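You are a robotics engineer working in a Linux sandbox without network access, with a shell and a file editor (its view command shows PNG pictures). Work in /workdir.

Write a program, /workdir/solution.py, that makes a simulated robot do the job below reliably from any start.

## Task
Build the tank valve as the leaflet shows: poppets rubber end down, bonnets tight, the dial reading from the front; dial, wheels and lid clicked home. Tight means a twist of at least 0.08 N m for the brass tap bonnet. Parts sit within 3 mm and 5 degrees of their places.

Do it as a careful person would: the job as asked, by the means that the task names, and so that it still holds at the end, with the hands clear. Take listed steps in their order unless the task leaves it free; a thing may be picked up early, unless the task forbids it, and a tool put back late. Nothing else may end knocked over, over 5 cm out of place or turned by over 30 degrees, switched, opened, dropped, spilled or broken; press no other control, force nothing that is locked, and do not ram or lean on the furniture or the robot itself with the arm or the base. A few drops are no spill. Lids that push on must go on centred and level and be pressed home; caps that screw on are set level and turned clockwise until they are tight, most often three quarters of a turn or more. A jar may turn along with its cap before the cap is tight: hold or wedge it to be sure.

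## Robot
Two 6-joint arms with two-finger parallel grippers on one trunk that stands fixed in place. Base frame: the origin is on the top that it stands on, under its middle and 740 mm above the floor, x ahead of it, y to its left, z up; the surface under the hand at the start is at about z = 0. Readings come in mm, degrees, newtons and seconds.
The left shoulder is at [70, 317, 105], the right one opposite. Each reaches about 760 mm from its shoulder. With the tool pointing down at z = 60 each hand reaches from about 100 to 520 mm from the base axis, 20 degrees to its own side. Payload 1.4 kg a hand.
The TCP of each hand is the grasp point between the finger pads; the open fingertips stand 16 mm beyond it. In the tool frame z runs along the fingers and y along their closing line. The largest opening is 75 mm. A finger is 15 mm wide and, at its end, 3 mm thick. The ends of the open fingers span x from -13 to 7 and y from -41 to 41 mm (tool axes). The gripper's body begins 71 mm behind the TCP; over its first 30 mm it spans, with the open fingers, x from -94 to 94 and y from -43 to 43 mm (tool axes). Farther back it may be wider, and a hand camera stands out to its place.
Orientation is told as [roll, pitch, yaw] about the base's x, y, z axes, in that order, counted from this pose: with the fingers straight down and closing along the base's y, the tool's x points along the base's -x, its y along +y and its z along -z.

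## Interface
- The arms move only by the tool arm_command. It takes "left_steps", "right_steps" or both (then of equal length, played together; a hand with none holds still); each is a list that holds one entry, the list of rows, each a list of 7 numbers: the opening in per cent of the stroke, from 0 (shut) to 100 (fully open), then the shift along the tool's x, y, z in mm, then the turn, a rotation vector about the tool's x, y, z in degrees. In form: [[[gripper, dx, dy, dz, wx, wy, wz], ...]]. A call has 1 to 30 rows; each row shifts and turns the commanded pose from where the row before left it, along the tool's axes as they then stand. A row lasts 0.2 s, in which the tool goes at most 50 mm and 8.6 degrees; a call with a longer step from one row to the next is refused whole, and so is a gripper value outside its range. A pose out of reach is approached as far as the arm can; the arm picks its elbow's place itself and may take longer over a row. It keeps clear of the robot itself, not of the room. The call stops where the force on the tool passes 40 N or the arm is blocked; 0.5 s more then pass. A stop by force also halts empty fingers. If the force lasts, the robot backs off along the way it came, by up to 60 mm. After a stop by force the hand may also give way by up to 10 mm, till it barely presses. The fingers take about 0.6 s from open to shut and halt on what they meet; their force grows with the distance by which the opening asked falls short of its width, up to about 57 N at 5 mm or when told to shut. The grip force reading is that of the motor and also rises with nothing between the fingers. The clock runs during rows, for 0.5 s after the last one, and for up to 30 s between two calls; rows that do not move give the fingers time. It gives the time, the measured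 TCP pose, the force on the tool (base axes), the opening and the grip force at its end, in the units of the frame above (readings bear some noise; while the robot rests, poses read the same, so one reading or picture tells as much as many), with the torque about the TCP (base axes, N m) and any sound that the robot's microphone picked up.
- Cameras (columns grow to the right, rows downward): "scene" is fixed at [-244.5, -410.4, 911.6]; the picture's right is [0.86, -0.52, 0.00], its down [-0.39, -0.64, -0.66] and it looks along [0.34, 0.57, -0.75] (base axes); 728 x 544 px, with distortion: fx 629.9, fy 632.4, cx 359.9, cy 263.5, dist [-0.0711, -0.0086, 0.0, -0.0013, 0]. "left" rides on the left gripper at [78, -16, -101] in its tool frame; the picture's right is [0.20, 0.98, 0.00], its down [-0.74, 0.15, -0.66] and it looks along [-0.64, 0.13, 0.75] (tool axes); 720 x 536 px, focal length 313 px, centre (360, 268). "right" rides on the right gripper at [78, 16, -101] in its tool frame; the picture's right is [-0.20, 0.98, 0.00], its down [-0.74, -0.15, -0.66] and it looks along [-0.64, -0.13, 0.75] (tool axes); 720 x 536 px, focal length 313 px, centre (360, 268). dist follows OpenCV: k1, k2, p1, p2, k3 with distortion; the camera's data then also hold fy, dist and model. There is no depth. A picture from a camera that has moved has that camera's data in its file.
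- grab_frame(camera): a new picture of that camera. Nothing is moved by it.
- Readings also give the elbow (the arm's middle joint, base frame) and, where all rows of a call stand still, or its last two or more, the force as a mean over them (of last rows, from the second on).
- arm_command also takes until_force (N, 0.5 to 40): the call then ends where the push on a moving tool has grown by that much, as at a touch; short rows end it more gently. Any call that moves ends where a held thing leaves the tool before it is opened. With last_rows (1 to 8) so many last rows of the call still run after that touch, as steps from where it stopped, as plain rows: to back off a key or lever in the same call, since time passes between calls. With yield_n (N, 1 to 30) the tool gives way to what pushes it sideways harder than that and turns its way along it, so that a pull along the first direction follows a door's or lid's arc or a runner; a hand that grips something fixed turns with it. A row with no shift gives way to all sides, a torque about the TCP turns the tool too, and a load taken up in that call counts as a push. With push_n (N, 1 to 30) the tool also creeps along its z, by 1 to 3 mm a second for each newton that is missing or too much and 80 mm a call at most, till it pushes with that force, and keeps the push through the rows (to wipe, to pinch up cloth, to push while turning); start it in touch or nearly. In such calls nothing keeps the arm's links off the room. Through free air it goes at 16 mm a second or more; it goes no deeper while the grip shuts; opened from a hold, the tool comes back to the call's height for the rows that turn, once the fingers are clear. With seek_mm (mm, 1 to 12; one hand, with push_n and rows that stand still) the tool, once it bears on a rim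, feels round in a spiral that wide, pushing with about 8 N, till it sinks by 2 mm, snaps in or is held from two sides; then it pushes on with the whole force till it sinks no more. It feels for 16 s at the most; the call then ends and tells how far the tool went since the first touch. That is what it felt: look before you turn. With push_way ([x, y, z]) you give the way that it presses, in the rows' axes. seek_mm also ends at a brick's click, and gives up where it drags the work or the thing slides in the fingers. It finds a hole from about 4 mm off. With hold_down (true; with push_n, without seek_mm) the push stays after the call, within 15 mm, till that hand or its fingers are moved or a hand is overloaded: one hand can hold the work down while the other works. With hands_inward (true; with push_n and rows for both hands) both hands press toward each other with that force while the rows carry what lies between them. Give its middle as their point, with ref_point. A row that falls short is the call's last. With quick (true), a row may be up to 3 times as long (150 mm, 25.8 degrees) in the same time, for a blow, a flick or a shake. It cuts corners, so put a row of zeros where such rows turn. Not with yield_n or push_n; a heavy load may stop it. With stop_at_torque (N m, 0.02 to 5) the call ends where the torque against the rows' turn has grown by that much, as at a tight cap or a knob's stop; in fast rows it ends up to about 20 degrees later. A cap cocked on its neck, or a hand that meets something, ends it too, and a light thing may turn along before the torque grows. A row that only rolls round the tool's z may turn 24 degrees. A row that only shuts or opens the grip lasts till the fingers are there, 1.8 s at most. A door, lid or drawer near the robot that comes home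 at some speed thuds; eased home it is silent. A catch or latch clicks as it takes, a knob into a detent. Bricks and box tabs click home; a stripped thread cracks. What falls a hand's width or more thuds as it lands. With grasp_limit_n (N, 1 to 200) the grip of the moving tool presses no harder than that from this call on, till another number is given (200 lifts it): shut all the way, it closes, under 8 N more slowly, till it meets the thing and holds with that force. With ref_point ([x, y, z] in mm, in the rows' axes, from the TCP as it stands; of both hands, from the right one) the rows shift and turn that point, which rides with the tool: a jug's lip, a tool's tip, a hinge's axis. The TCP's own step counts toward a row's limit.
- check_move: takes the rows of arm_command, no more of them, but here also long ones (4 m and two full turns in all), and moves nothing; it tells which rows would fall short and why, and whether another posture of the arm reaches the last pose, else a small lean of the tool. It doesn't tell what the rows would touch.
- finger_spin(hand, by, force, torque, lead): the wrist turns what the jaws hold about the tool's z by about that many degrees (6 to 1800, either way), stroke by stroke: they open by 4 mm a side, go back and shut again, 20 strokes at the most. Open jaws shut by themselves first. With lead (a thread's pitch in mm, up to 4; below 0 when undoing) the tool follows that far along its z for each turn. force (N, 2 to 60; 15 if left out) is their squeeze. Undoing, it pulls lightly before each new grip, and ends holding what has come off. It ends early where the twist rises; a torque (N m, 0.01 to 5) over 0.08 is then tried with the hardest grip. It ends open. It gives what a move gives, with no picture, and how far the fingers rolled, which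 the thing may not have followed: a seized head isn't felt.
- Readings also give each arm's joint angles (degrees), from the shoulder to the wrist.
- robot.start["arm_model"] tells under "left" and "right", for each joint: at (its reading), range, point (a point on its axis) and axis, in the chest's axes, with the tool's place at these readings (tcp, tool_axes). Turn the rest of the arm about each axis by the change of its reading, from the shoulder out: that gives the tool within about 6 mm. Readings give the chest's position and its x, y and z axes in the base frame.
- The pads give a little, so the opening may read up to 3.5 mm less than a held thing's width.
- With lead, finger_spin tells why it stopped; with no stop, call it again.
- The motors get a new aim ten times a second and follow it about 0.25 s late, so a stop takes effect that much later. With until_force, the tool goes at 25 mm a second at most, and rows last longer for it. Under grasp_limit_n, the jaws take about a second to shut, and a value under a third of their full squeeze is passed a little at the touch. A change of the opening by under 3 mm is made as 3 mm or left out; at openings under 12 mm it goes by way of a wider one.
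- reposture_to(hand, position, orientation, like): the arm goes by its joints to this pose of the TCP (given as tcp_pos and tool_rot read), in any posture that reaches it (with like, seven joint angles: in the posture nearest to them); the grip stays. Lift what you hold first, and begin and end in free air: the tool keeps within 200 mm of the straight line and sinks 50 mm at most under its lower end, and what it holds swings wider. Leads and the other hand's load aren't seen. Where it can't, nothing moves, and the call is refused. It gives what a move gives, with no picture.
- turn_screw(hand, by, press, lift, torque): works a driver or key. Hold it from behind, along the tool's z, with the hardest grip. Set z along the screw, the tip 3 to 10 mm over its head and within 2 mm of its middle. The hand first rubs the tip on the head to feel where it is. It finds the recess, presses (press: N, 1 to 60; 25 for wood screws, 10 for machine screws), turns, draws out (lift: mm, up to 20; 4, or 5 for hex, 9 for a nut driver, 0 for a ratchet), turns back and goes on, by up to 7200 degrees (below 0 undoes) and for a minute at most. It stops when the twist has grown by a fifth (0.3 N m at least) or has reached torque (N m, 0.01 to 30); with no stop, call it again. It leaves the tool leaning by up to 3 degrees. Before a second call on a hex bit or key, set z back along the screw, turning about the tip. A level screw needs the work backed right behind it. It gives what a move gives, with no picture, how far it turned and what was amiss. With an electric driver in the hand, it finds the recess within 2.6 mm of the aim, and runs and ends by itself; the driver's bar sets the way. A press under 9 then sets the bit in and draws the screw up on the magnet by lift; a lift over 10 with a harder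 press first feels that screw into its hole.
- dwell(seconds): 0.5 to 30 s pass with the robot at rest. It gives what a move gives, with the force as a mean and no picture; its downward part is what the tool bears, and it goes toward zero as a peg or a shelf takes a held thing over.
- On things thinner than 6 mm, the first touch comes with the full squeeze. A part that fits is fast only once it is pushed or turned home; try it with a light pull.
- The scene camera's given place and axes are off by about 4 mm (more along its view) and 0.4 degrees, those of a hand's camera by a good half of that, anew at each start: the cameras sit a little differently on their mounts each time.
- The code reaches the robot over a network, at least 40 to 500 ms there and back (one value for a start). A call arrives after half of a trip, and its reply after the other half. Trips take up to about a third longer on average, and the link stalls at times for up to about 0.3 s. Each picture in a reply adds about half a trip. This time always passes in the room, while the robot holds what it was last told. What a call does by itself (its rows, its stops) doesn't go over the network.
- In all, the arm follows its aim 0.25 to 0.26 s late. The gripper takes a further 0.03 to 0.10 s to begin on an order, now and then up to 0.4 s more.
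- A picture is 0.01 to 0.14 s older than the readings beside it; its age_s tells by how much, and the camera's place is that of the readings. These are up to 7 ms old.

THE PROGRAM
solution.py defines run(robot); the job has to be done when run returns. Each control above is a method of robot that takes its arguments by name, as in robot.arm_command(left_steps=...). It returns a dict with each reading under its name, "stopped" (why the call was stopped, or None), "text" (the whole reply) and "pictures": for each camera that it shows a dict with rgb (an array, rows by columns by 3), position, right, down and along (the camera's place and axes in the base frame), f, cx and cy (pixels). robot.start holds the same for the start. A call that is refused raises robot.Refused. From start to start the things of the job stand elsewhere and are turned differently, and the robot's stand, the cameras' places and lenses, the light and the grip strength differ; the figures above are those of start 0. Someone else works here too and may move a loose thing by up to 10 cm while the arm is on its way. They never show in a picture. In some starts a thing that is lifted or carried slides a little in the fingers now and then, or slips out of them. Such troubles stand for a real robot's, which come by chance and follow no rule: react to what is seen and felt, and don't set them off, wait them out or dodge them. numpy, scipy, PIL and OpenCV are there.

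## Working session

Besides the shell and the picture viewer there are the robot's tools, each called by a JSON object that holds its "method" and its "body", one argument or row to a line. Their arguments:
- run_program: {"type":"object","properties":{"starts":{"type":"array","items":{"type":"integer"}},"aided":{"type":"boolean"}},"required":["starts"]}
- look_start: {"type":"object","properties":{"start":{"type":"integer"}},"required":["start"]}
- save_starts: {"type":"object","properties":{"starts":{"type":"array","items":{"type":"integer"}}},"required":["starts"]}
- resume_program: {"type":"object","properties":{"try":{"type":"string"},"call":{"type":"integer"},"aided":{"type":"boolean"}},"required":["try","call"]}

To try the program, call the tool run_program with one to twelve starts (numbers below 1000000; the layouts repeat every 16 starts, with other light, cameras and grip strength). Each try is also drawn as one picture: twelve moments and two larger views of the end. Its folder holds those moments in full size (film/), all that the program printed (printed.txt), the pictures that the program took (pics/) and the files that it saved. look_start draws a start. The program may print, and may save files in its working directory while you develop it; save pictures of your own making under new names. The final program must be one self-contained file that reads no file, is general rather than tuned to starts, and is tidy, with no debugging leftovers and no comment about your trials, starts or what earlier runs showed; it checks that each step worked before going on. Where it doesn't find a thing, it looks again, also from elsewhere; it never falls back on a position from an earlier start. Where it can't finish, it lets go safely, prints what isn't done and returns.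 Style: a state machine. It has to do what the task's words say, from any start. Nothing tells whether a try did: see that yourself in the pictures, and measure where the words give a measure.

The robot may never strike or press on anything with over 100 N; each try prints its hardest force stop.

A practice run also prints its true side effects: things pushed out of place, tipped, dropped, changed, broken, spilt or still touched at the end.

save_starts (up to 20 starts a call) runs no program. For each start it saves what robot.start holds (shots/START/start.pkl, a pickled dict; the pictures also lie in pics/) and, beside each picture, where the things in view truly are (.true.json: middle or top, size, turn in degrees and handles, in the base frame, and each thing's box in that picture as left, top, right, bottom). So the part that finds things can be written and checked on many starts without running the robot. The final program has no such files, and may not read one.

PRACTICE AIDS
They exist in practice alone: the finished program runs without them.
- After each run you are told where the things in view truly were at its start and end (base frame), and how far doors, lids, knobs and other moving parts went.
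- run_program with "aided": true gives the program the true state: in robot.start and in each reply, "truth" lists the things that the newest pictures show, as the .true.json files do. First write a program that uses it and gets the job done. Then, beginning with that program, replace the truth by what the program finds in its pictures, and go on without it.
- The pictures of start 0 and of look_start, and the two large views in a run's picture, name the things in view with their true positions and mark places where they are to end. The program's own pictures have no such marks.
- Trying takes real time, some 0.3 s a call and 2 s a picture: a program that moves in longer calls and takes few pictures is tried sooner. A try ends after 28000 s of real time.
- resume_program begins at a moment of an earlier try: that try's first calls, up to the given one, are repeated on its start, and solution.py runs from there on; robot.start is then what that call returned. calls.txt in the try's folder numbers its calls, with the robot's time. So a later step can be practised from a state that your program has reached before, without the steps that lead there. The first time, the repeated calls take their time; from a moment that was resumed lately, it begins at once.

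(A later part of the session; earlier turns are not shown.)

```bash
cd /workdir && cat src/h_find.py src/i_plan.py src/j_search.py
```

```text
# --------------------------------------------------------------------------------------
# Finding things in pictures.
# --------------------------------------------------------------------------------------

GOOD_FIT, POOR_FIT = 0.68, 0.4


def peaks(scores, count, apart_by):
    """The rows and columns of the highest values that lie some cells apart."""
    scores, found = scores.astype(np.float32), []
    for _ in range(count):
        row, column = np.unravel_index(scores.argmax(), scores.shape)
        found.append((row, column))
        cv2.circle(scores, (int(column), int(row)), apart_by, float(scores.min()), -1)
    return found


def find_valve(view, leeway=(12, 12, 8, 1, 1, 6)):
    """The best fit of the valve: first its red tank, then all its edges."""
    cell = 8
    grid = np.stack(np.meshgrid(np.arange(-200, 900, cell), np.arange(-900, 900, cell), [35.0]), -1)[:, :, 0]
    pixels = view.project(grid)
    colour = np.log(view.sample(pixels) + 5)
    redness = np.clip((colour[..., 0] - colour[..., 1] - 1.5 * np.abs(colour[..., 1] - colour[..., 2] - 0.1)) / 0.5, 0, 1)
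    redness *= view.inside(pixels)
    offsets = np.arange(-16, 17) * cell
    radius = np.hypot(*np.meshgrid(offsets, offsets))
    kernel = 1.0 * ((radius > 60) & (radius < 100)) - 0.7 * ((radius > 108) & (radius < 128))
    fits = []
    for spot in peaks(cv2.filter2D(redness.astype(np.float32), -1, kernel), 2, 15):
        poses = [flat(*grid[spot][:2], 0, yaw) for yaw in range(0, 360, 10)]
        for _, start in search_shape(view, VALVE.shape, poses, level_shifts(27, 3), keep=6, spread=1):
            fits.append(fit_shape(VALVE.shape, start, [view], leeway, (3, 2, 1.5), 2.0))
    return max(fits, key=lambda fit: fit.quality, default=Fit(np.eye(4), 0.0, 0, np.zeros((6, 6))))


def find_leaflet(view, valve):
    """The best fit of the leaflet, which stands behind the valve and faces it."""
    shifts = np.array([(x, y, 0) for x in range(-110, 111, 6) for y in range(-300, 301, 6)], float)
    poses = [valve @ flat(290, 0, 0, yaw) for yaw in np.arange(-40, 41, 2.5)]
    found = search_shape(view, LEAFLET.shape, poses, shifts @ valve[:3, :3].T, keep=4)
    fits = [fit_shape(LEAFLET.shape, start, [view], (10, 10, 4, 0.7, 0.7, 3), (5, 3, 2))
            for _, start in found]
    return max(fits, key=lambda fit: fit.quality, default=Fit(np.eye(4), 0.0, 0, np.zeros((6, 6))))


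def see_valve(view, expected):
    """Fit the valve near where it is expected; if need be, search widely around there."""
    leeway = (20, 20, 20, 6, 6, 6)
    fit = fit_shape(VALVE.shape, expected, [view], leeway, (6, 4, 3, 2, 1.5))
    if fit.quality < 0.65:
        middle = carry(expected, (0, 0, 55))
        ray = middle - view.camera[:3, 3]
        poses = [pose(middle, turn(unit(ray) * roll)) @ pose(-middle) @ expected for roll in range(-9, 10, 3)]
        across = np.linalg.svd(ray[None])[2][[1, 2, 0]]
        shifts = level_shifts(0.2, 0.009, (-0.08, -0.04, 0, 0.04, 0.08)) @ across * norm(ray)
        for _, start in search_shape(view, VALVE.shape, poses, shifts, keep=3, spread=3):
            other = fit_shape(VALVE.shape, start, [view], leeway, (8, 6, 4, 3, 2, 1.5))
            fit = max(fit, other, key=lambda each: each.quality)
    return fit


def faced(kind, view, seen):
    """A seen pose; a dial's is turned so that its x points to the top of its scale, if that shows."""
    if kind is not DIAL or seen[2, 2] < 0.8:
        return seen
    angles = np.arange(-180, 180, 2.0)
    points = carry(inverse(view.camera) @ seen, ring(11.5, 14.9, corners=len(angles), phase=-180))
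    shown = view.shows(points)
    if shown.mean() < 0.6:
        return seen
    colours = view.sample(view.pixels(points)[:, None])[:, 0]
    tint = np.log(colours[:, 0] + 10) - np.log(colours[:, 1] + 10)
    turns = np.arange(-180, 180, 0.5)
    at = wrap(angles[shown] - turns[:, None])
    scales = np.interp(at, (-92, -86, 51, 57, 86, 92), (0, -0.6, -0.6, 1, 1, 0))
    matches = unit(scales - scales.mean(axis=1, keepdims=True)) @ unit(tint[shown] - tint[shown].mean())
    return seen @ flat(0, 0, 0, turns[matches.argmax()]) if matches.max() > 0.8 else seen


def at_rest(kind, seen):
    """The pose near a seen one in which a thing stands or lies level, or None if it leans."""
    rest, seen = max(itertools.product(kind.rests, seen @ kind.turns),
                     key=lambda pair: round(pair[0][2, :3] @ pair[1][2, :3], 6))
    if angle_between(rest[2, :3], seen[2, :3]) > 11:
        return None
    level = flat(0, 0, 0, yaw_of(seen @ inverse(rest))) @ rest
    shift = carry(seen, kind.shape.middle) - carry(level, kind.shape.middle)
    return shifted(level, shift * (1, 1, abs(shift[2]) > 5))


def nearest_turn(kind, seen, expected):
    """Of the poses that look like the seen one, that which is turned most like the expected one."""
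    turns = np.vstack([kind.turns, kind.turns @ kind.end_over_end]) if kind is POPPET else kind.turns
    seen = max(seen @ turns, key=lambda each: np.sum(each[:3, :3] * expected[:3, :3]))
    return seen if kind.period else seen @ flat(0, 0, 0, yaw_of(inverse(seen) @ expected))


class Eyes:
    """Fits things to pictures, minding what else is known to stand in the way."""

    def __init__(self, bench):
        self.bench = bench

    def screen(self, view, thing):
        eye, to_camera = view.camera[:3, 3], inverse(view.camera)
        cone = lambda each: math.degrees(math.asin(min(1, (each.kind.shape.radius + 10) / norm(each.middle - eye))))
        view.screens = [(other.kind.shape, to_camera @ other.pose, 0.8) for other in self.bench.things
                        if other is not thing
                        and angle_between(other.middle - eye, thing.middle - eye) < cone(other) + cone(thing)]

    def fit(self, thing, views, start, slack, expected=None):
        for view in views:
            self.screen(view, thing)
        shape = thing.kind.shape
        return fit_shape(shape, start, views, slack, (5, 3, 2, 1.5), 2.0 if shape.radius < 40 else 3.0, expected)

    def fit_resting(self, thing, views, start, leaning=False):
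        """Fit a thing that rests on something level, or that leans anyhow."""
        middle = inverse(start) @ pose(carry(start, thing.kind.shape.middle))
        spin = 0.1 if thing.kind.period == 0 and abs(start[2, 2]) > 0.99 else 6
        return self.fit(thing, views, start, slack_about(middle, (3, 3, 3, 6, 6, 6) if leaning else (3, 3, 1, 0.4, 0.4, spin)))

    def fit_seated(self, thing, view):
        """Fit a part where it was put in, unless it is seen clearly better higher up or lower down."""
        kind, leeway = thing.kind, (0.7, 0.7, 3, 2, 2, 4)
        turns = [thing.pose @ flat(0, 0, 0, yaw) for yaw in (range(0, kind.period, 6) if 0 < kind.period < 90 else [0])]
        self.screen(view, thing)
        best = (-1.0, None)
        for heights, odds in ((range(-2, 3), 1.0), (range(-6, 25), 0.9)):
            for _, start in search_shape(view, kind.shape, turns, np.outer(heights, UP), keep=2):
                fit = self.fit(thing, [view], start, leeway)
                best = max(best, (odds * fit.quality, fit), key=lambda each: each[0])
        return best[1] or Fit(thing.pose, 0.0, 0, np.zeros((6, 6)))

    def fit_load(self, arm, view, aside):
        """Fit the held thing. It may have slid up or down and tilted about the pinch, and may be a
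        little aside of where it was taken. One camera tells next to nothing of its distance."""
        load, tool = arm.load, arm.tool
        thing, expected, pinch = load.thing, tool @ load.taken, tool @ load.pinch
        along = lambda way: pinch @ pose(rotation=rot_y(heading((way @ tool[:3, :3])[::-2])))
        sight, plumb = along(pinch[:3, 3] - view.camera[:3, 3]), along(-UP)
        slack = (slack_about(inverse(expected) @ sight, (aside, 0.5, 0.25, 0.7, 1, 0.7))
                 + slack_about(inverse(expected) @ plumb, (0, 0, 1.5, 0, 3, 0.5)))
        fit = self.fit(thing, [view], thing.pose, slack, expected)
        if fit.quality < GOOD_FIT:
            slides = np.array([x * sight[:3, 0] + z * plumb[:3, 2] for x in range(-2, 3) for z in range(-8, 9)])
            poses = [pinch @ pose(rotation=rot_y(tilt)) @ inverse(pinch) @ expected for tilt in range(-16, 17, 4)]
            for _, start in search_shape(view, thing.kind.shape, poses, slides):
                other = self.fit(thing, [view], start, slack, expected)
                fit = other if other.quality > fit.quality + 0.05 else fit
        return fit
# --------------------------------------------------------------------------------------
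# Choosing the arm and the grip for a part, and a stop on the bench where one grip won't do.
# --------------------------------------------------------------------------------------

LIFT = 45.0         # a part is taken from this far above, and lifted as far
PLAY = 22.0         # by so much the fingers stand wider than a part before they take it
LET_GO = 9.0        # and by so much when they let go of it
STOP_COST = 15.0


@dataclass
class Move:
    arm: Arm
    thing: Thing
    grip: Grip
    start: np.ndarray   # the thing's pose when it is taken, turned so as to suit the grip
    goal: np.ndarray    # and when it is let go
    final: bool         # whether that is its place on the valve
    cost: float


def cheapest(moves):
    return min((move for move in moves if move and move.cost < np.inf), key=lambda move: move.cost, default=None)


def upright_enough(tools):
    return (tools[:, 2, 2] < -0.4) & (np.abs(tools[:, 2, 1]) < 0.6)


def squeeze_cost(gaps):
    return np.where(gaps > 0.8, 12 / np.maximum(gaps, 0.8) ** 1.5, np.inf)


def strain(arm, tools, lift):
    """The cost of holding the tool at each pose and lifting it from there; inf if out of reach."""
    costs = np.full(len(tools), np.inf)
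    sound = np.flatnonzero(upright_enough(tools))
    if len(sound):
        tools = tools[sound]
        sight = -tools[:, 2, :3] @ unit((-78, 0, 125))
        out = np.linalg.norm(tools[:, :2, 3] - foot(arm.side)[:2, 3], axis=1)
        costs[sound] = 40 * np.maximum(0.65 - sight, 0) ** 2 + 50 * tools[:, 2, 1] ** 2 + (np.maximum(175 - out, 0) / 15) ** 2
        for height in (0, lift):
            room = joint_room(arm.joints_for(raised(tools, height)))
            costs[sound] += np.where(room > 3, (np.maximum(14 - room, 0) / 9) ** 2, np.inf)
    return costs


class Planner:
    def __init__(self, bench):
        self.bench = bench
        self.failed = []    # arms and poses of their tools that came to nothing

    def access(self, arm, poses, grips, play, lift, skip=()):
        """The cost of having a hand at a thing, by the thing's pose and the grip."""
        tools = (poses[:, None] @ np.array([grip.tool for grip in grips])).reshape(-1, 4, 4)
        widths = np.tile(np.minimum([grip.width + play for grip in grips], STROKE), len(poses))
        costs = strain(arm, tools, lift)
        for width in np.unique(widths[np.isfinite(costs)]):
            chosen = np.flatnonzero(np.isfinite(costs) & (widths == width))
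            _, first, same = np.unique(tools[chosen].round(2).reshape(-1, 16) + 0.0, axis=0,
                                       return_index=True, return_inverse=True)
            gaps = np.full(len(first), FAR)
            for height in (0, 0.3 * lift, lift):
                clear = np.flatnonzero(gaps > 0)
                for some in np.array_split(clear, len(clear) // 400 + 1) if len(clear) else ():
                    joints = arm.joints_for(raised(tools[chosen[first[some]]], height))
                    gaps[some] = np.minimum(gaps[some], np.minimum(*self.bench.room(arm, joints, width, skip, alone=True)))
            costs[chosen] += squeeze_cost(gaps[same.ravel()])
        for other, tool in self.failed:
            if other is arm:
                costs += 6 * np.exp(-np.sum(((tools - tool)[:, :3] / (0.6, 0.6, 0.6, 40)) ** 2, axis=(1, 2)))
        return costs.reshape(len(poses), -1)

    def picks(self, arm, thing):
        """The costs of taking a thing, by its turn and the grip."""
        grips = thing.kind.grips
        return self.access(arm, thing.pose @ thing.turns, grips, PLAY, LIFT) + [grip.cost for grip in grips]

    def move_to(self, thing, picks, goals, lift, final):
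        """The best move of a thing to one of the goals, if there is any."""
        moves = []
        for arm, costs in zip(self.bench.arms, picks):
            usable = np.flatnonzero(costs.min(axis=0) < np.inf)
            if len(usable):
                grips, costs = [thing.kind.grips[index] for index in usable], costs[:, usable]
                totals = self.access(arm, goals, grips, LET_GO, lift, [thing]) + costs.min(axis=0)
                goal, grip = np.unravel_index(totals.argmin(), totals.shape)
                moves.append(Move(arm, thing, grips[grip], thing.pose @ thing.turns[costs[:, grip].argmin()], goals[goal],
                                  final, totals.min() + apart(thing.pose, goals[goal]) / 200))
        return cheapest(moves)

    def stops(self, thing, rests):
        """Poses in which a thing could be put down, and the rest that each of them has."""
        found = [(flat(*spot, 0, yaw) @ rest, index) for spot in self.bench.free_spots(thing)
                 for index, rest in enumerate(rests) for yaw in range(0, 360, 30)]
        return np.array([stop for stop, _ in found]).reshape(-1, 4, 4), np.array([index for _, index in found], int)

    def holds(self, kind, stops, ways):
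        """The rough costs of having a hand at a thing on the open bench, by arm, stop and grip."""
        own = np.array([grip.tool for grip in kind.grips])
        costs = np.full((len(self.bench.arms), len(stops), len(own)), np.inf)
        for way in np.unique(ways):
            placed = place_balls(kind.rests[way] @ own, gripper_balls(1, 30))
            low = squeeze_cost((placed[..., 2] - placed[..., 3]).min(axis=1))
            usable = np.flatnonzero(np.isfinite(low) & upright_enough(kind.rests[way] @ own))
            tools = stops[ways == way, None] @ own[usable]
            for each, arm in zip(costs, self.bench.arms):
                each[np.ix_(ways == way, usable)] = low[usable] + strain(arm, tools.reshape(-1, 4, 4), LIFT).reshape(tools.shape[:2])
        return costs

    def stopover(self, thing, picks, goals, lift):
        """The best move to a free spot on the bench from which the thing gets to a goal, in some more moves."""
        kind, arms = thing.kind, self.bench.arms
        stops, ways = self.stops(thing, kind.rests[:1] if thing.upright else kind.rests)
        if not len(stops):
            return None
        holds = self.holds(kind, stops, ways)
        takes = holds + [grip.cost for grip in kind.grips]
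        last = np.array([self.access(arm, goals, kind.grips, LET_GO, lift, [thing]).min(axis=0) for arm in arms])
        barred = np.where((ways > 0) & (kind is DIAL), np.inf, 0)
        values = STOP_COST + barred + (takes + last[:, None]).min(axis=(0, 2))
        for _ in range(3):
            onward = (holds + values[:, None]).min(axis=1)
            values = np.minimum(values, STOP_COST + (takes + onward[:, None]).min(axis=(0, 2)))
        totals = (holds + np.min(picks, axis=1)[:, None]).min(axis=(0, 2)) + values
        moves = []
        for index in np.argsort(totals)[:min(30, np.isfinite(totals).sum())]:
            if any(move.cost < totals[index] + 6 for move in moves):
                break
            move = self.move_to(thing, picks, stops[index:index + 1], LIFT, False)
            if move:
                now, thing.pose = thing.pose, stops[index]
                again = np.min([self.picks(arm, thing) for arm in arms], axis=1)
                move.cost += STOP_COST + np.min(again + np.minimum(onward, last + barred[index]))
                thing.pose = now
                moves.append(move)
        return cheapest(moves)

    def put_down(self, move):
        """The best move that frees a hand of what it holds: to a free spot, or back to where it was."""
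        arm, thing = move.arm, move.thing
        stops, ways = self.stops(thing, thing.kind.rests)
        stops, ways = np.vstack([stops, move.start[None]]), np.r_[ways, 1]
        costs = (self.access(arm, stops, [move.grip], LET_GO, LIFT, [thing])[:, 0] + STOP_COST * (ways > 0)
                 + np.linalg.norm(stops[:, :2, 3] - arm.tool[:2, 3], axis=1) / 100)
        return Move(arm, thing, move.grip, move.start, stops[costs.argmin() if costs.min() < np.inf else -1], False, 0.0)

    def plan(self, step, things):
        """The best next move for a step, with one of the things that would do for it."""
        seat, lift = step.seat(self.bench.base(step).pose, step.release), step.clear - step.release
        goals = seat[None] if step.kind is DIAL else np.array([seat @ turn for turn in step.kind.turns if turn[2, 2] > 0])
        picks = {thing: [self.picks(arm, thing) for arm in self.bench.arms] for thing in things}
        direct = cheapest(self.move_to(thing, picks[thing], goals, lift, True)
                          for thing in things if thing.upright or thing.kind is not DIAL)
        if direct and direct.cost < 40:
            return direct
        return cheapest([direct] + [self.stopover(thing, picks[thing], goals, lift) for thing in things])


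# --------------------------------------------------------------------------------------
# Where to look next for things that are missing.
# --------------------------------------------------------------------------------------

class Search:
    """The hope that a missing thing is at each of some places: cells of the bench, and leads."""

    def __init__(self, bench, centre, spreads, fallen=False):
        """spreads: pairs of a distance from the centre and the hope for a cell within it."""
        self.bench = bench
        cells = CELLS[::6, ::6].reshape(-1, 3)
        reach = np.min([np.linalg.norm(cells - foot(arm.side)[:3, 3], axis=1) for arm in bench.arms], axis=0)
        cells = cells[(reach < 780) & bench.within(cells)]
        self.places = cells + np.outer(12 + fallen * bench.floor(cells), UP)
        away = np.linalg.norm(cells[:, :2] - centre[:2], axis=1)
        self.hope = sum(share / (1 + (away / radius) ** 8) for radius, share in spreads)
        self.limits = np.full(len(cells), 5.0 if fallen else 8.0)   # the doubt at which a look tells nothing
        self.sides = np.zeros_like(cells)                           # from where a lead was last seen
        self.kinds = [None] * len(cells)

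    def chances(self, camera):
        """How likely a hand's camera at a pose is to show well enough what is at each place."""
        local, eye = carry(inverse(camera), self.places), camera[:3, 3]
        x, y = (local[:, :2] / np.maximum(local[:, 2:], 1)).T
        open_sight = (np.abs(x) < 1.05) & (-0.78 < y) & (y < 0.5) & ((y < -0.2) | (np.abs(x) > 0.45 + 0.6 * y))
        fresh = np.where(np.sum(unit(eye - self.places) * self.sides, axis=1) < 0.9, 1.0, 0.4)
        return open_sight * fresh * np.clip(2 - 2 * doubt_from(eye, self.places) / self.limits, 0, 1)

    def looked(self, view, leads):
        if view.joints is not None:
            shown = view.shows(carry(inverse(view.camera), self.places))
            self.hope *= 1 - self.chances(view.camera) * np.where(shown, 0.85, 0.4)
        for lead in leads:
            kind, place = lead.thing.kind, lead.thing.middle
            near = np.flatnonzero(np.linalg.norm(self.places - place, axis=1) < 35)
            index = next((index for index in near if self.kinds[index] is kind), len(self.kinds))
            if index == len(self.kinds):
                self.places, self.sides = np.vstack([self.places, place]), np.vstack([self.sides, UP])
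                self.hope, self.limits = np.r_[self.hope, 700 * (lead.score - LIKELY) + 10], np.r_[self.limits, 3.5]
                self.kinds.append(kind)
            elif lead.thing.doubt < 2.5:
                self.places[index], self.hope[index] = place, 3 * self.hope[index]
            self.sides[index] = unit(view.camera[:3, 3] - place)

    def next_look(self):
        """The arm and the joint angles that promise the most for the way."""
        missing = [None] + self.bench.missing()
        taken = self.bench.gaps(np.c_[self.places, np.zeros(len(self.places))][:, None]) < 1
        hope = self.hope * [kind in missing for kind in self.kinds] * ~taken + 1e-12
        options = []
        for index in self.bench.dice.choice(len(hope), 8, p=hope ** 1.5 / np.sum(hope ** 1.5)):
            for arm in self.bench.arms:
                rows = self.bench.vantages(arm, self.places[index], (170, 400), 400, alone=True)[:25]
                for joints, tool in zip(rows, arm.frames(rows)[-1] if len(rows) else ()):
                    gain = hope @ self.chances(tool @ arm.mount)
                    options.append((gain / (400 + route_length(arm.joints, [joints])), arm, joints))
        if not options:
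            self.hope **= 0.5
            raise Setback("no arm can look where things may be")
        return max(options, key=lambda option: option[0])[1:]
```

```bash
cd /workdir && cat src/d_vision.py dev/trace.py dev/brief.sh; cat dev/g1.py
```

```text
# --------------------------------------------------------------------------------------
# Pictures, and fitting a shape's edges to them.
# --------------------------------------------------------------------------------------

class View:
    """A picture with its lens, the camera's pose, and the things that block the sight."""

    def __init__(self, picture):
        self.rgb = np.asarray(picture["rgb"])
        self.image = cv2.GaussianBlur(self.rgb.astype(np.float32), (0, 0), 0.6)
        self.focal = np.array([picture["f"], picture.get("fy", picture["f"])], float)
        self.centre = np.array([picture["cx"], picture["cy"]], float)
        self.bend = np.asarray(picture.get("dist", np.zeros(5)), float)
        left, _, right = np.linalg.svd(np.c_[picture["right"], picture["down"], picture["along"]])
        self.camera = pose(picture["position"], left @ right)
        self.joints = None      # of the arm that took it
        self.hand = []          # what blocks the sight: (shape, pose in the camera's frame, margin)
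        self.screens = []       # the same for things on the bench
        self.maps = {}
        self.tones = None       # its colours as against those of the bench

    def pixels(self, points):
        """Where points given in the camera's frame fall."""
        plane = points[..., :2] / np.maximum(points[..., 2:], 1.0)
        if self.bend.any():
            k1, k2, p1, p2, k3 = self.bend
            x, y = plane[..., 0], plane[..., 1]
            r2 = np.minimum(x * x + y * y, 1.5)
            gain = 1 + r2 * (k1 + r2 * (k2 + r2 * k3))
            plane = np.stack([x * gain + 2 * p1 * x * y + p2 * (r2 + 2 * x * x),
                              y * gain + p1 * (r2 + 2 * y * y) + 2 * p2 * x * y], axis=-1)
        return plane * self.focal + self.centre

    def project(self, points):
        return self.pixels(carry(inverse(self.camera), points))

    def rays(self, pixels):
        matrix = np.array([[self.focal[0], 0, self.centre[0]],
                           [0, self.focal[1], self.centre[1]], [0, 0, 1]])
        plane = cv2.undistortPoints(np.reshape(pixels, (-1, 1, 2)).astype(float), matrix, self.bend)
        return np.c_[plane[:, 0], np.ones(len(plane))] @ self.camera[:3, :3].T

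    def on_level(self, pixels, height):
        """Where the pixels' rays meet the level plane at a height."""
        rays, eye = self.rays(pixels), self.camera[:3, 3]
        return eye + rays * (height - eye[2]) / np.minimum(rays[:, 2:], -1e-3)

    def inside(self, pixels, border=3):
        size = np.array(self.rgb.shape[1::-1])
        return ((pixels >= border) & (pixels <= size - 1 - border)).all(axis=-1)

    def shows(self, points):
        """Which points, given in the camera's frame, are in the picture and not blocked."""
        clear = self.inside(self.pixels(points)) & (points[:, 2] > 20)
        for shape, frame, margin in self.hand + self.screens:
            local = inverse(frame)
            clear[clear] = ~shape.hides(carry(local, points[clear]), local[:3, 3], margin)
        return clear

    def sample(self, pixels, image=None):
        image = self.image if image is None else image
        grid = pixels.reshape(len(pixels), -1, 2).astype(np.float32)
        values = cv2.remap(image, grid, None, cv2.INTER_LINEAR, borderMode=cv2.BORDER_REPLICATE)
        return values.reshape(pixels.shape[:-1] + image.shape[2:])

    def outline(self, shape, placed, gap=3.0):
        """The edge points of a shape (placed in the camera's frame), their pixels and normals."""
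        eye = inverse(placed)[:3, 3]
        scale = norm(eye - shape.middle) / self.focal[0]
        points, directions = shape.edges(eye, gap * scale)
        seen = self.shows(carry(placed, points))
        points, directions = points[seen], directions[seen]
        pixels = self.pixels(carry(placed, points))
        along = self.pixels(carry(placed, points + 0.1 * scale * directions)) - pixels
        keep = np.linalg.norm(along, axis=1) > 0.03
        return points[keep], pixels[keep], unit(along[keep]) @ np.array([[0, 1], [-1, 0]])

    def nearest_edges(self, pixels, normals, reach):
        """How far along each normal the likeliest edge lies, and its contrast."""
        offsets = np.arange(-reach - 1.5, reach + 1.6, 0.5)
        sideways = normals @ np.array([[0, 1], [-1, 0]])
        grid = (pixels[:, None, None] + offsets[:, None, None] * normals[:, None, None]
                + np.array([-1.4, 0, 1.4])[:, None] * sideways[:, None, None])
        profile = self.sample(grid).mean(axis=2)
        slope = np.linalg.norm(profile[:, 2:] - profile[:, :-2], axis=2)
        contrast = slope / np.sqrt(profile[:, 1:-1].mean(axis=2) + 15)
        before, here, after = slope[:, :-2], slope[:, 1:-1], slope[:, 2:]
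        offsets, contrast = offsets[2:-2], contrast[:, 1:-1]
        merit = np.where((here >= before) & (here > after), contrast, 0)
        merit = np.minimum(merit, 3.0) * np.exp(-0.5 * (offsets / (0.7 * reach)) ** 2)
        best = (np.arange(len(pixels)), merit.argmax(axis=1))
        bend = np.minimum(before[best] - 2 * here[best] + after[best], -1e-6)
        fine = np.clip(0.25 * (before[best] - after[best]) / bend, -0.25, 0.25)
        return offsets[best[1]] + fine, np.where(merit[best] > 0, contrast[best], 0)


@dataclass
class Fit:
    pose: np.ndarray
    quality: float              # share of the outline that has an edge on it
    points: int
    information: np.ndarray     # about a step in the shape's own frame, from the edges alone


def fit_shape(shape, start, views, slack, reaches=(8, 5, 3, 2, 1.5), gap=3.0, expected=None):
    """Move a shape from a first pose until its edges lie on those in the pictures.

    slack: how far the pose may be from the expected one (or else from the first one), as six
    numbers in the shape's frame or as their covariance. reaches: in pixels, one for each round.
    """
    slack = np.asarray(slack, float)
    prior = np.diag(slack ** -2.0) if slack.ndim == 1 else np.linalg.inv(slack)
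    current, expected = start, first_of(expected, start)
    for reach in reaches:
        slopes, misses, contrasts = [], [], []
        for view in views:
            placed = inverse(view.camera) @ current
            points, pixels, normals = view.outline(shape, placed, gap)
            if len(points) < 4:
                continue
            miss, contrast = view.nearest_edges(pixels, normals, reach)
            slopes.append(np.stack([
                np.sum((view.pixels(carry(placed @ from_step(step), points)) - pixels) * normals, 1)
                for step in 0.01 * np.eye(6)], axis=1) / 0.01)
            misses.append(miss)
            contrasts.append(contrast)
        if sum(map(len, misses)) < 12:
            return Fit(start, 0.0, 0, np.zeros((6, 6)))
        slope, miss, contrast = np.vstack(slopes), np.concatenate(misses), np.concatenate(contrasts)
        trust = np.clip((contrast - 0.2) / 0.8, 0, 1) / 0.9 ** 2
        step, away = np.zeros(6), to_step(inverse(expected) @ current)
        for width in np.linspace(1.0, 0.3, 6) * reach:
            weight = trust / (1 + ((miss - slope @ step) / width) ** 2) ** 2
            information = slope.T @ (slope * weight[:, None])
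            step = np.linalg.solve(information + prior, slope.T @ (weight * miss) - prior @ away)
        current = current @ from_step(step)
    on_edge = np.clip((contrast - 0.2) / 0.4, 0, 1) * np.exp(-0.5 * ((miss - slope @ step) / 0.8) ** 2)
    return Fit(current, float(on_edge.mean()), len(miss), information)


def edge_maps(view, spread):
    """For eight directions of the normal: how clear an edge lies near each pixel."""
    if spread not in view.maps:
        image = cv2.GaussianBlur(view.image, (0, 0), 0.7)
        scale = 1 / np.sqrt(image.mean(axis=2) + 15)
        dx, dy = (cv2.Sobel(image, cv2.CV_32F, *order, scale=0.125) for order in ((1, 0), (0, 1)))
        xx, xy, yy = (np.sum(a * b, axis=2) * scale ** 2 for a, b in ((dx, dx), (dx, dy), (dy, dy)))
        strength = np.clip((np.sqrt(xx + yy) - 0.12) / 0.6, 0, 1)
        kernel = cv2.getStructuringElement(cv2.MORPH_ELLIPSE, (2 * spread + 1,) * 2)
        maps = []
        for angle in np.arange(8) * np.pi / 8:
            c, s = math.cos(angle), math.sin(angle)
            share = (c * c * xx + 2 * c * s * xy + s * s * yy) / (xx + yy + 1e-9)
            plain = cv2.dilate((strength * share ** 3).astype(np.float32), kernel)
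            maps.append(cv2.GaussianBlur(plain, (0, 0), 0.5 * spread + 0.3))
        view.maps[spread] = np.array(maps)
    return view.maps[spread]


def search_shape(view, shape, poses, shifts, keep=3, spread=2):
    """Try a shape at the poses, each with every shift, and return the best few as (score, pose)."""
    maps, to_camera, found = edge_maps(view, spread), inverse(view.camera), []
    height, width = maps.shape[1:]
    moves = shifts @ to_camera[:3, :3].T
    for start in poses:
        points, _, normals = view.outline(shape, to_camera @ start, gap=5.0)
        if len(points) < 10:
            continue
        thin = slice(None, None, 1 + len(points) // 200)
        points, normals = points[thin], normals[thin]
        bins = np.round(np.arctan2(normals[:, 1], normals[:, 0]) * 8 / np.pi).astype(int) % 8
        pixels = np.round(view.pixels(carry(to_camera @ start, points) + moves[:, None])).astype(int)
        scores = maps[bins, np.clip(pixels[..., 1], 0, height - 1),
                      np.clip(pixels[..., 0], 0, width - 1)].mean(axis=1)
        found.append((float(scores.max()), shifted(start, shifts[scores.argmax()])))
    return sorted(found, key=lambda item: -item[0])[:keep]


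def level_shifts(reach, step, heights=(0.0,)):
    span = np.arange(-(reach // step), reach // step + 1) * step
    return np.array([(x, y, z) for x in span for y in span for z in heights
                     if math.hypot(x, y) <= reach + 1e-6], float)




# ---- dev only: tracing ----
import pickle,time,traceback
np.set_printoptions(precision=1, suppress=True, linewidth=250)
LOGF=open('log.txt','w'); T0=time.time(); CALL=[0]; FITS=[]; TRUTH={}; LAST_TRUTH=[]
_print=print
def log(*a): _print('%4.0f c%-3d'%(time.time()-T0,CALL[0]),*a,file=LOGF,flush=True)
KINDS={'tap poppet':POPPET,'brass tap bonnet':BONNET,'gauge magnet rotor':ROTOR,'level dial':DIAL,'red hand wheel':RED_WHEEL,'green hand wheel':GREEN_WHEEL,'yellow valve housing':HOUSING,'vent hose stub':STUB,'clear housing lid':LID,'small drilled block':BLOCK,'tank valve leaflet':LEAFLET}
def thing_of(t):
    k=KINDS[t['name']]; base=flat(*t['centre'][:2],t['foot_top_z'][0],t['yaw']+{DIAL:90,HOUSING:90,LEAFLET:90}.get(k,0))
    if t['tilt']>45: base=base@k.rests[1]
    return Thing(k,base,k is LEAFLET)
def take_truth(r):
    if r.get('truth') is not None:
        LAST_TRUTH[:]=r['truth']
        for t in r['truth']:
            same=[k for k in TRUTH if k[0]==t['name']]
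            near=[k for k in same if norm(np.array(k[1])-t['centre'])<15]
            if not near and len(same)>=(2 if KINDS.get(t['name']) in(POPPET,BONNET,STUB) else 1): near=[min(same,key=lambda k:norm(np.array(k[1])-t['centre']))]
            for k in near: del TRUTH[k]
            TRUTH[t['name'],tuple(t['centre'])]=t
def spy(robot):
    take_truth(robot.start)
    for name in ('arm_command','grab_frame','finger_spin','dwell'):
        def wrapped(f=getattr(robot,name),name=name,**kw):
            CALL[0]+=1
            try: r=f(**kw)
            except Exception as e: log('   REFUSED',name,e); raise
            take_truth(r)
            extra=[l for l in r.get('text','').split('\n') if not l.startswith(('left_','right_','clock','chest','left joints','right joints'))]
            if name!='grab_frame':
                h='left' if 'left_steps' in kw or kw.get('hand')=='left' else 'right'
                o={k:v for k,v in kw.items() if 'steps' not in k and k!='push_way'}
                log('     ',name[:3],h[0],len(kw.get(h+'_steps',[[]])[0]),o or '','t%.0f'%r['clock'],'tcp',r[h+'_tcp_pos'],'F',r[h+'_contact_force'],'w',r[h+'_grip_width'],*[e[:330].replace('; the commanded pose now lies on the row\'s line, as far along as the tool got','') for e in extra])
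            return r
        setattr(robot,name,wrapped)
def wrap_method(cls,name,after):
    f=getattr(cls,name)
    def g(self,*a,**k):
        r=f(self,*a,**k); after(self,r,*a,**k); return r
    setattr(cls,name,g)
LAGS=[]
_send=Arm.send
def send(self,readings,**o):
    r=_send(self,readings,**o)
    if not r: log('           lag mm',(self.reading-readings[-1])[:3,3])
    return r
Arm.send=send
def _look(self,v): v.call=CALL[0]; v.h=self.name; v.width=self.width; v.mount=self.mount; v.truth=list(LAST_TRUTH)
wrap_method(Arm,'look',_look)
def tr(thing,view):
    T=[t for t in view.truth if KINDS.get(t['name']) is thing.kind]; t=min(T,key=lambda t:norm(thing.middle-t['centre']),default=None)
    return ['TRUE',t['centre'],t['tilt'],t['yaw']] if t else []
def report(tag,thing,view,fit,start=None):
    c=carry(fit.pose,thing.kind.shape.middle)
    T=[t for t in view.truth if KINDS.get(t['name']) is thing.kind]; t=min(T,key=lambda t:norm(c-t['centre']),default=None)
    log('  ',tag,thing.kind.name,'q%.2f'%fit.quality,fit.points,'at',c,'tilt %.1f yaw %.1f'%(angle_between(fit.pose[:3,2],UP),yaw_of(fit.pose)),*(['TRUE',t['centre'],t['tilt'],t['yaw']] if t else []))
    FITS.append(dict(call=view.call,h=view.h,tag=tag,kind=thing.kind.name,pose=fit.pose,camera=view.camera,q=fit.quality,width=view.width,mount=view.mount,screens=None))
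def _conf(s,r,thing,view):
    log('   confirm',thing.kind.name,r,'at',thing.middle,'tilt %.0f yaw %.0f'%(angle_between(thing.pose[:3,2],UP),yaw_of(thing.pose)),'doubt %.1f'%thing.doubt,'scores',np.array(sorted(SC)[::-1][:4]).round(2).tolist(),*tr(thing,view)); SC.clear()
    FITS.append(dict(call=view.call,h=view.h,tag='confirm' if r else 'GONE',kind=thing.kind.name,pose=thing.pose,camera=view.camera,q=0,width=view.width,mount=view.mount,things=[(t.kind.name,t.pose,t.seated) for t in s.bench.things if t is not thing]))
SC=[]
wrap_method(Spotter,'score',lambda s,r,*a: SC.append(r))
_cf=Spotter.confirm
Spotter.confirm=lambda s,t,v:(SC.clear(),_cf(s,t,v))[1]
wrap_method(Spotter,'confirm',_conf)
_disc=Spotter.discover
def disc(s,view):
    old=list(s.bench.things); known=[(t.kind.name,t.pose,t.seated) for t in old]; L=_disc(s,view)
    FITS.append(dict(call=view.call,h=view.h,tag='survey',kind=None,pose=None,camera=view.camera,q=0,width=view.width,mount=view.mount,truth=view.truth,things=known,upset=[k.name for k in s.upset],fallen=[k.name for k in s.fallen]))
    for t in s.bench.things:
        if t not in old:
            log('   FOUND in',view.call,t.kind.name,t.middle,'tilt %.0f yaw %.0f'%(angle_between(t.pose[:3,2],UP),yaw_of(t.pose)),'doubt %.1f'%t.doubt,*tr(t,view))
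            FITS.append(dict(call=view.call,h=view.h,tag='found',kind=t.kind.name,pose=t.pose,camera=view.camera,q=0,width=view.width,mount=view.mount))
    log('   view',view.call,'leads',[(l.thing.kind.name,round(float(l.score),2),l.thing.middle.round().tolist()) for l in L],'missing',[k.name for k in s.bench.missing()])
    return L
Spotter.discover=disc
def _ov(s,v): v.call=CALL[0]; v.h='scene'; v.width=0; v.mount=np.eye(4); v.truth=[]
wrap_method(Job,'overview',_ov)
def _seat(s,r,view):
    report('check',s.placed,view,r[0]); log('      off',r[1],'likeness',np.round(s.spotter.likeness(Thing(s.placed.kind,r[0].pose),view),2).tolist() if 0 else '','fast',s.fast)
    FITS[-1]['things']=[(t.kind.name,t.pose,t.seated) for t in s.bench.things if t is not s.placed]
wrap_method(Job,'judge',_seat)
_fv=find_valve
def find_valve(*a):
    f=_fv(*a); log('   valve q %.2f'%f.quality,to_step(f.pose)); return f
def _load(s,r,arm,view,aside): report('load',arm.load.thing,view,r); log('      in hand',to_step(inverse(arm.tool)@r.pose@arm.load.grip.tool),'slide',to_step(inverse(arm.load.pinch)@inverse(arm.tool)@r.pose@inverse(arm.load.taken)@arm.load.pinch))
wrap_method(Eyes,'fit_load',_load)
LASTFIT=[None]
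wrap_method(Eyes,'fit',lambda s,r,*a:LASTFIT.__setitem__(0,r))
def _base(s,r,view): b=s.bench.base(s.steps[0]); report('base',b,view,LASTFIT[0]); log('      base off',to_step(flat(0,0,-75)@inverse(b.pose)@r@flat(0,0,75)))
wrap_method(Job,'see_base',_base)
def _fr(s,r,thing,views,*a):
    pass
wrap_method(Eyes,'fit_resting',_fr)
def _plan(s,m,step,things):
    if m: log('MOVE',step.title,m.arm.name,'cost %.1f'%m.cost,'from',m.thing.middle,'tilt %.0f/%.0f'%tuple(angle_between((p@m.grip.tool)[:3,2],-UP) for p in(m.start,m.goal)),'w',m.grip.width,'bite',m.grip.bite,'final' if m.final else 'RELAY %s tilt %.0f>%.0f'%(m.goal[:3,3],angle_between(m.start[:3,2],UP),angle_between(m.goal[:3,2],UP)))
wrap_method(Planner,'plan',_plan)
def _ss(s,seat): log('      over seat',to_step(inverse(seat)@s.arm.tool@s.arm.load.pose))
wrap_method(Job,'sight_seat',_ss)
for _n in State.__members__:
    if hasattr(Job,_n.lower()):
        def _w(self,*a,f=getattr(Job,_n.lower()),n=_n):
            log(n); return f(self,*a)
        setattr(Job,_n.lower(),_w)
def print(*a,**k):
    _print(*a,**k)
    if 'file' not in k: log('PRINT',*a)
def run(robot):
    spy(robot); job=Job(robot)
    try: job.run()
    except Exception: log(traceback.format_exc()); print('CRASH',traceback.format_exc()[-600:])
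    finally: pickle.dump(dict(fits=FITS,lags=LAGS,things=[(t.kind.name,t.pose,t.seated) for t in job.bench.things]),open('fits.pkl','wb'))
#!/bin/bash
# brief.sh run_dir [from_call] [to_call]
awk -v a=${2:-0} -v b=${3:-9999} '{c=substr($2,2)+0; if (c>=a && c<=b) print}' $1/log.txt | grep -v "lag mm\|${HIDE:-base off\|in hand\|FOUND\| base valve\| base housing}" | sed 's/stopped in row \([0-9]*\) ([a-z]* hand): the force on the tool changed by as much as was asked/STOP\1/; s/{.until_force.: \([0-9.]*\)}/u\1/; s/stops so far: [0-9]*, the hardest at [0-9]* N//; s/{.hand.*1.25}//; s/  */ /g; s/^ *[0-9]* c/c/' | cut -c1-${W:-170}
from lib import *
from multiprocessing import Pool
K={k.name:k for k in list(KINDS.values())+[VALVE,STAND]}
def setup(st):
    r=FakeRobot(st); arms=[Arm(r,'left'),Arm(r,'right')]; b=Bench(arms)
    for a in arms: a.joints=PARKED.copy(); a.sightings=[0]*7
    b.things+=[Thing(K[n],p,K[n] in (VALVE,LEAFLET)) for n,p in pickle.load(open('/workdir/dev/layouts.pkl','rb'))[st] if K[n] is not STAND]; b.valve=b.things[1]
    b.ground=[t.pose[:2,3] for t in b.things[2:] if t.kind is not LEAFLET]
    return b
def describe(step,m):
    tp=m.start@m.grip.tool; tq=m.goal@m.grip.tool
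    return f'  {step.title:16s} {m.arm.name:5s} cost {m.cost:5.1f} from {m.thing.pose[:2,3].round()} tilt {angle_between(tp[:3,2],-UP):.0f}/{angle_between(tq[:3,2],-UP):.0f} w {m.grip.width} bite {m.grip.bite} {"" if m.final else "RELAY "+str(m.goal[:3,3].round())+" %.0f>%.0f"%(angle_between(m.start[:3,2],UP),angle_between(m.goal[:3,2],UP))}'
def do_step(b,P,step,out,only=None):
    """returns the number of moves, 0 if none"""
    for k in range(6):
        th=[only] if only else b.find(step.kind)
        t=time.time(); m=P.plan(step,th)
        if m is None: out.append(f'  {step.title}: NO PLAN {[to_step(x.pose) for x in th]} {time.time()-t:.1f}s'); break
        if not m.final or m.cost>15 or time.time()-t>3 or only: out.append(describe(step,m)+f' {time.time()-t:.1f}s')
        m.thing.pose=m.goal
        if m.final: m.thing.seated=True; m.thing.pose=step.seat(b.base(step).pose,step.home,m.goal); return k+1
    th[0].pose=step.seat(b.base(step).pose,step.home); th[0].seated=True; return 0
def go(st):
    b=setup(st); P=Planner(b); out=[f'== {st} valve {to_step(b.valve.pose)}']
    for step in LEAFLET_STEPS: do_step(b,P,step,out)
    return '\n'.join(out)
if __name__=='__main__':
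    with Pool(2) as p:
        for o in p.imap(go,[int(a) for a in sys.argv[1:]] or range(16)): print(o)
```

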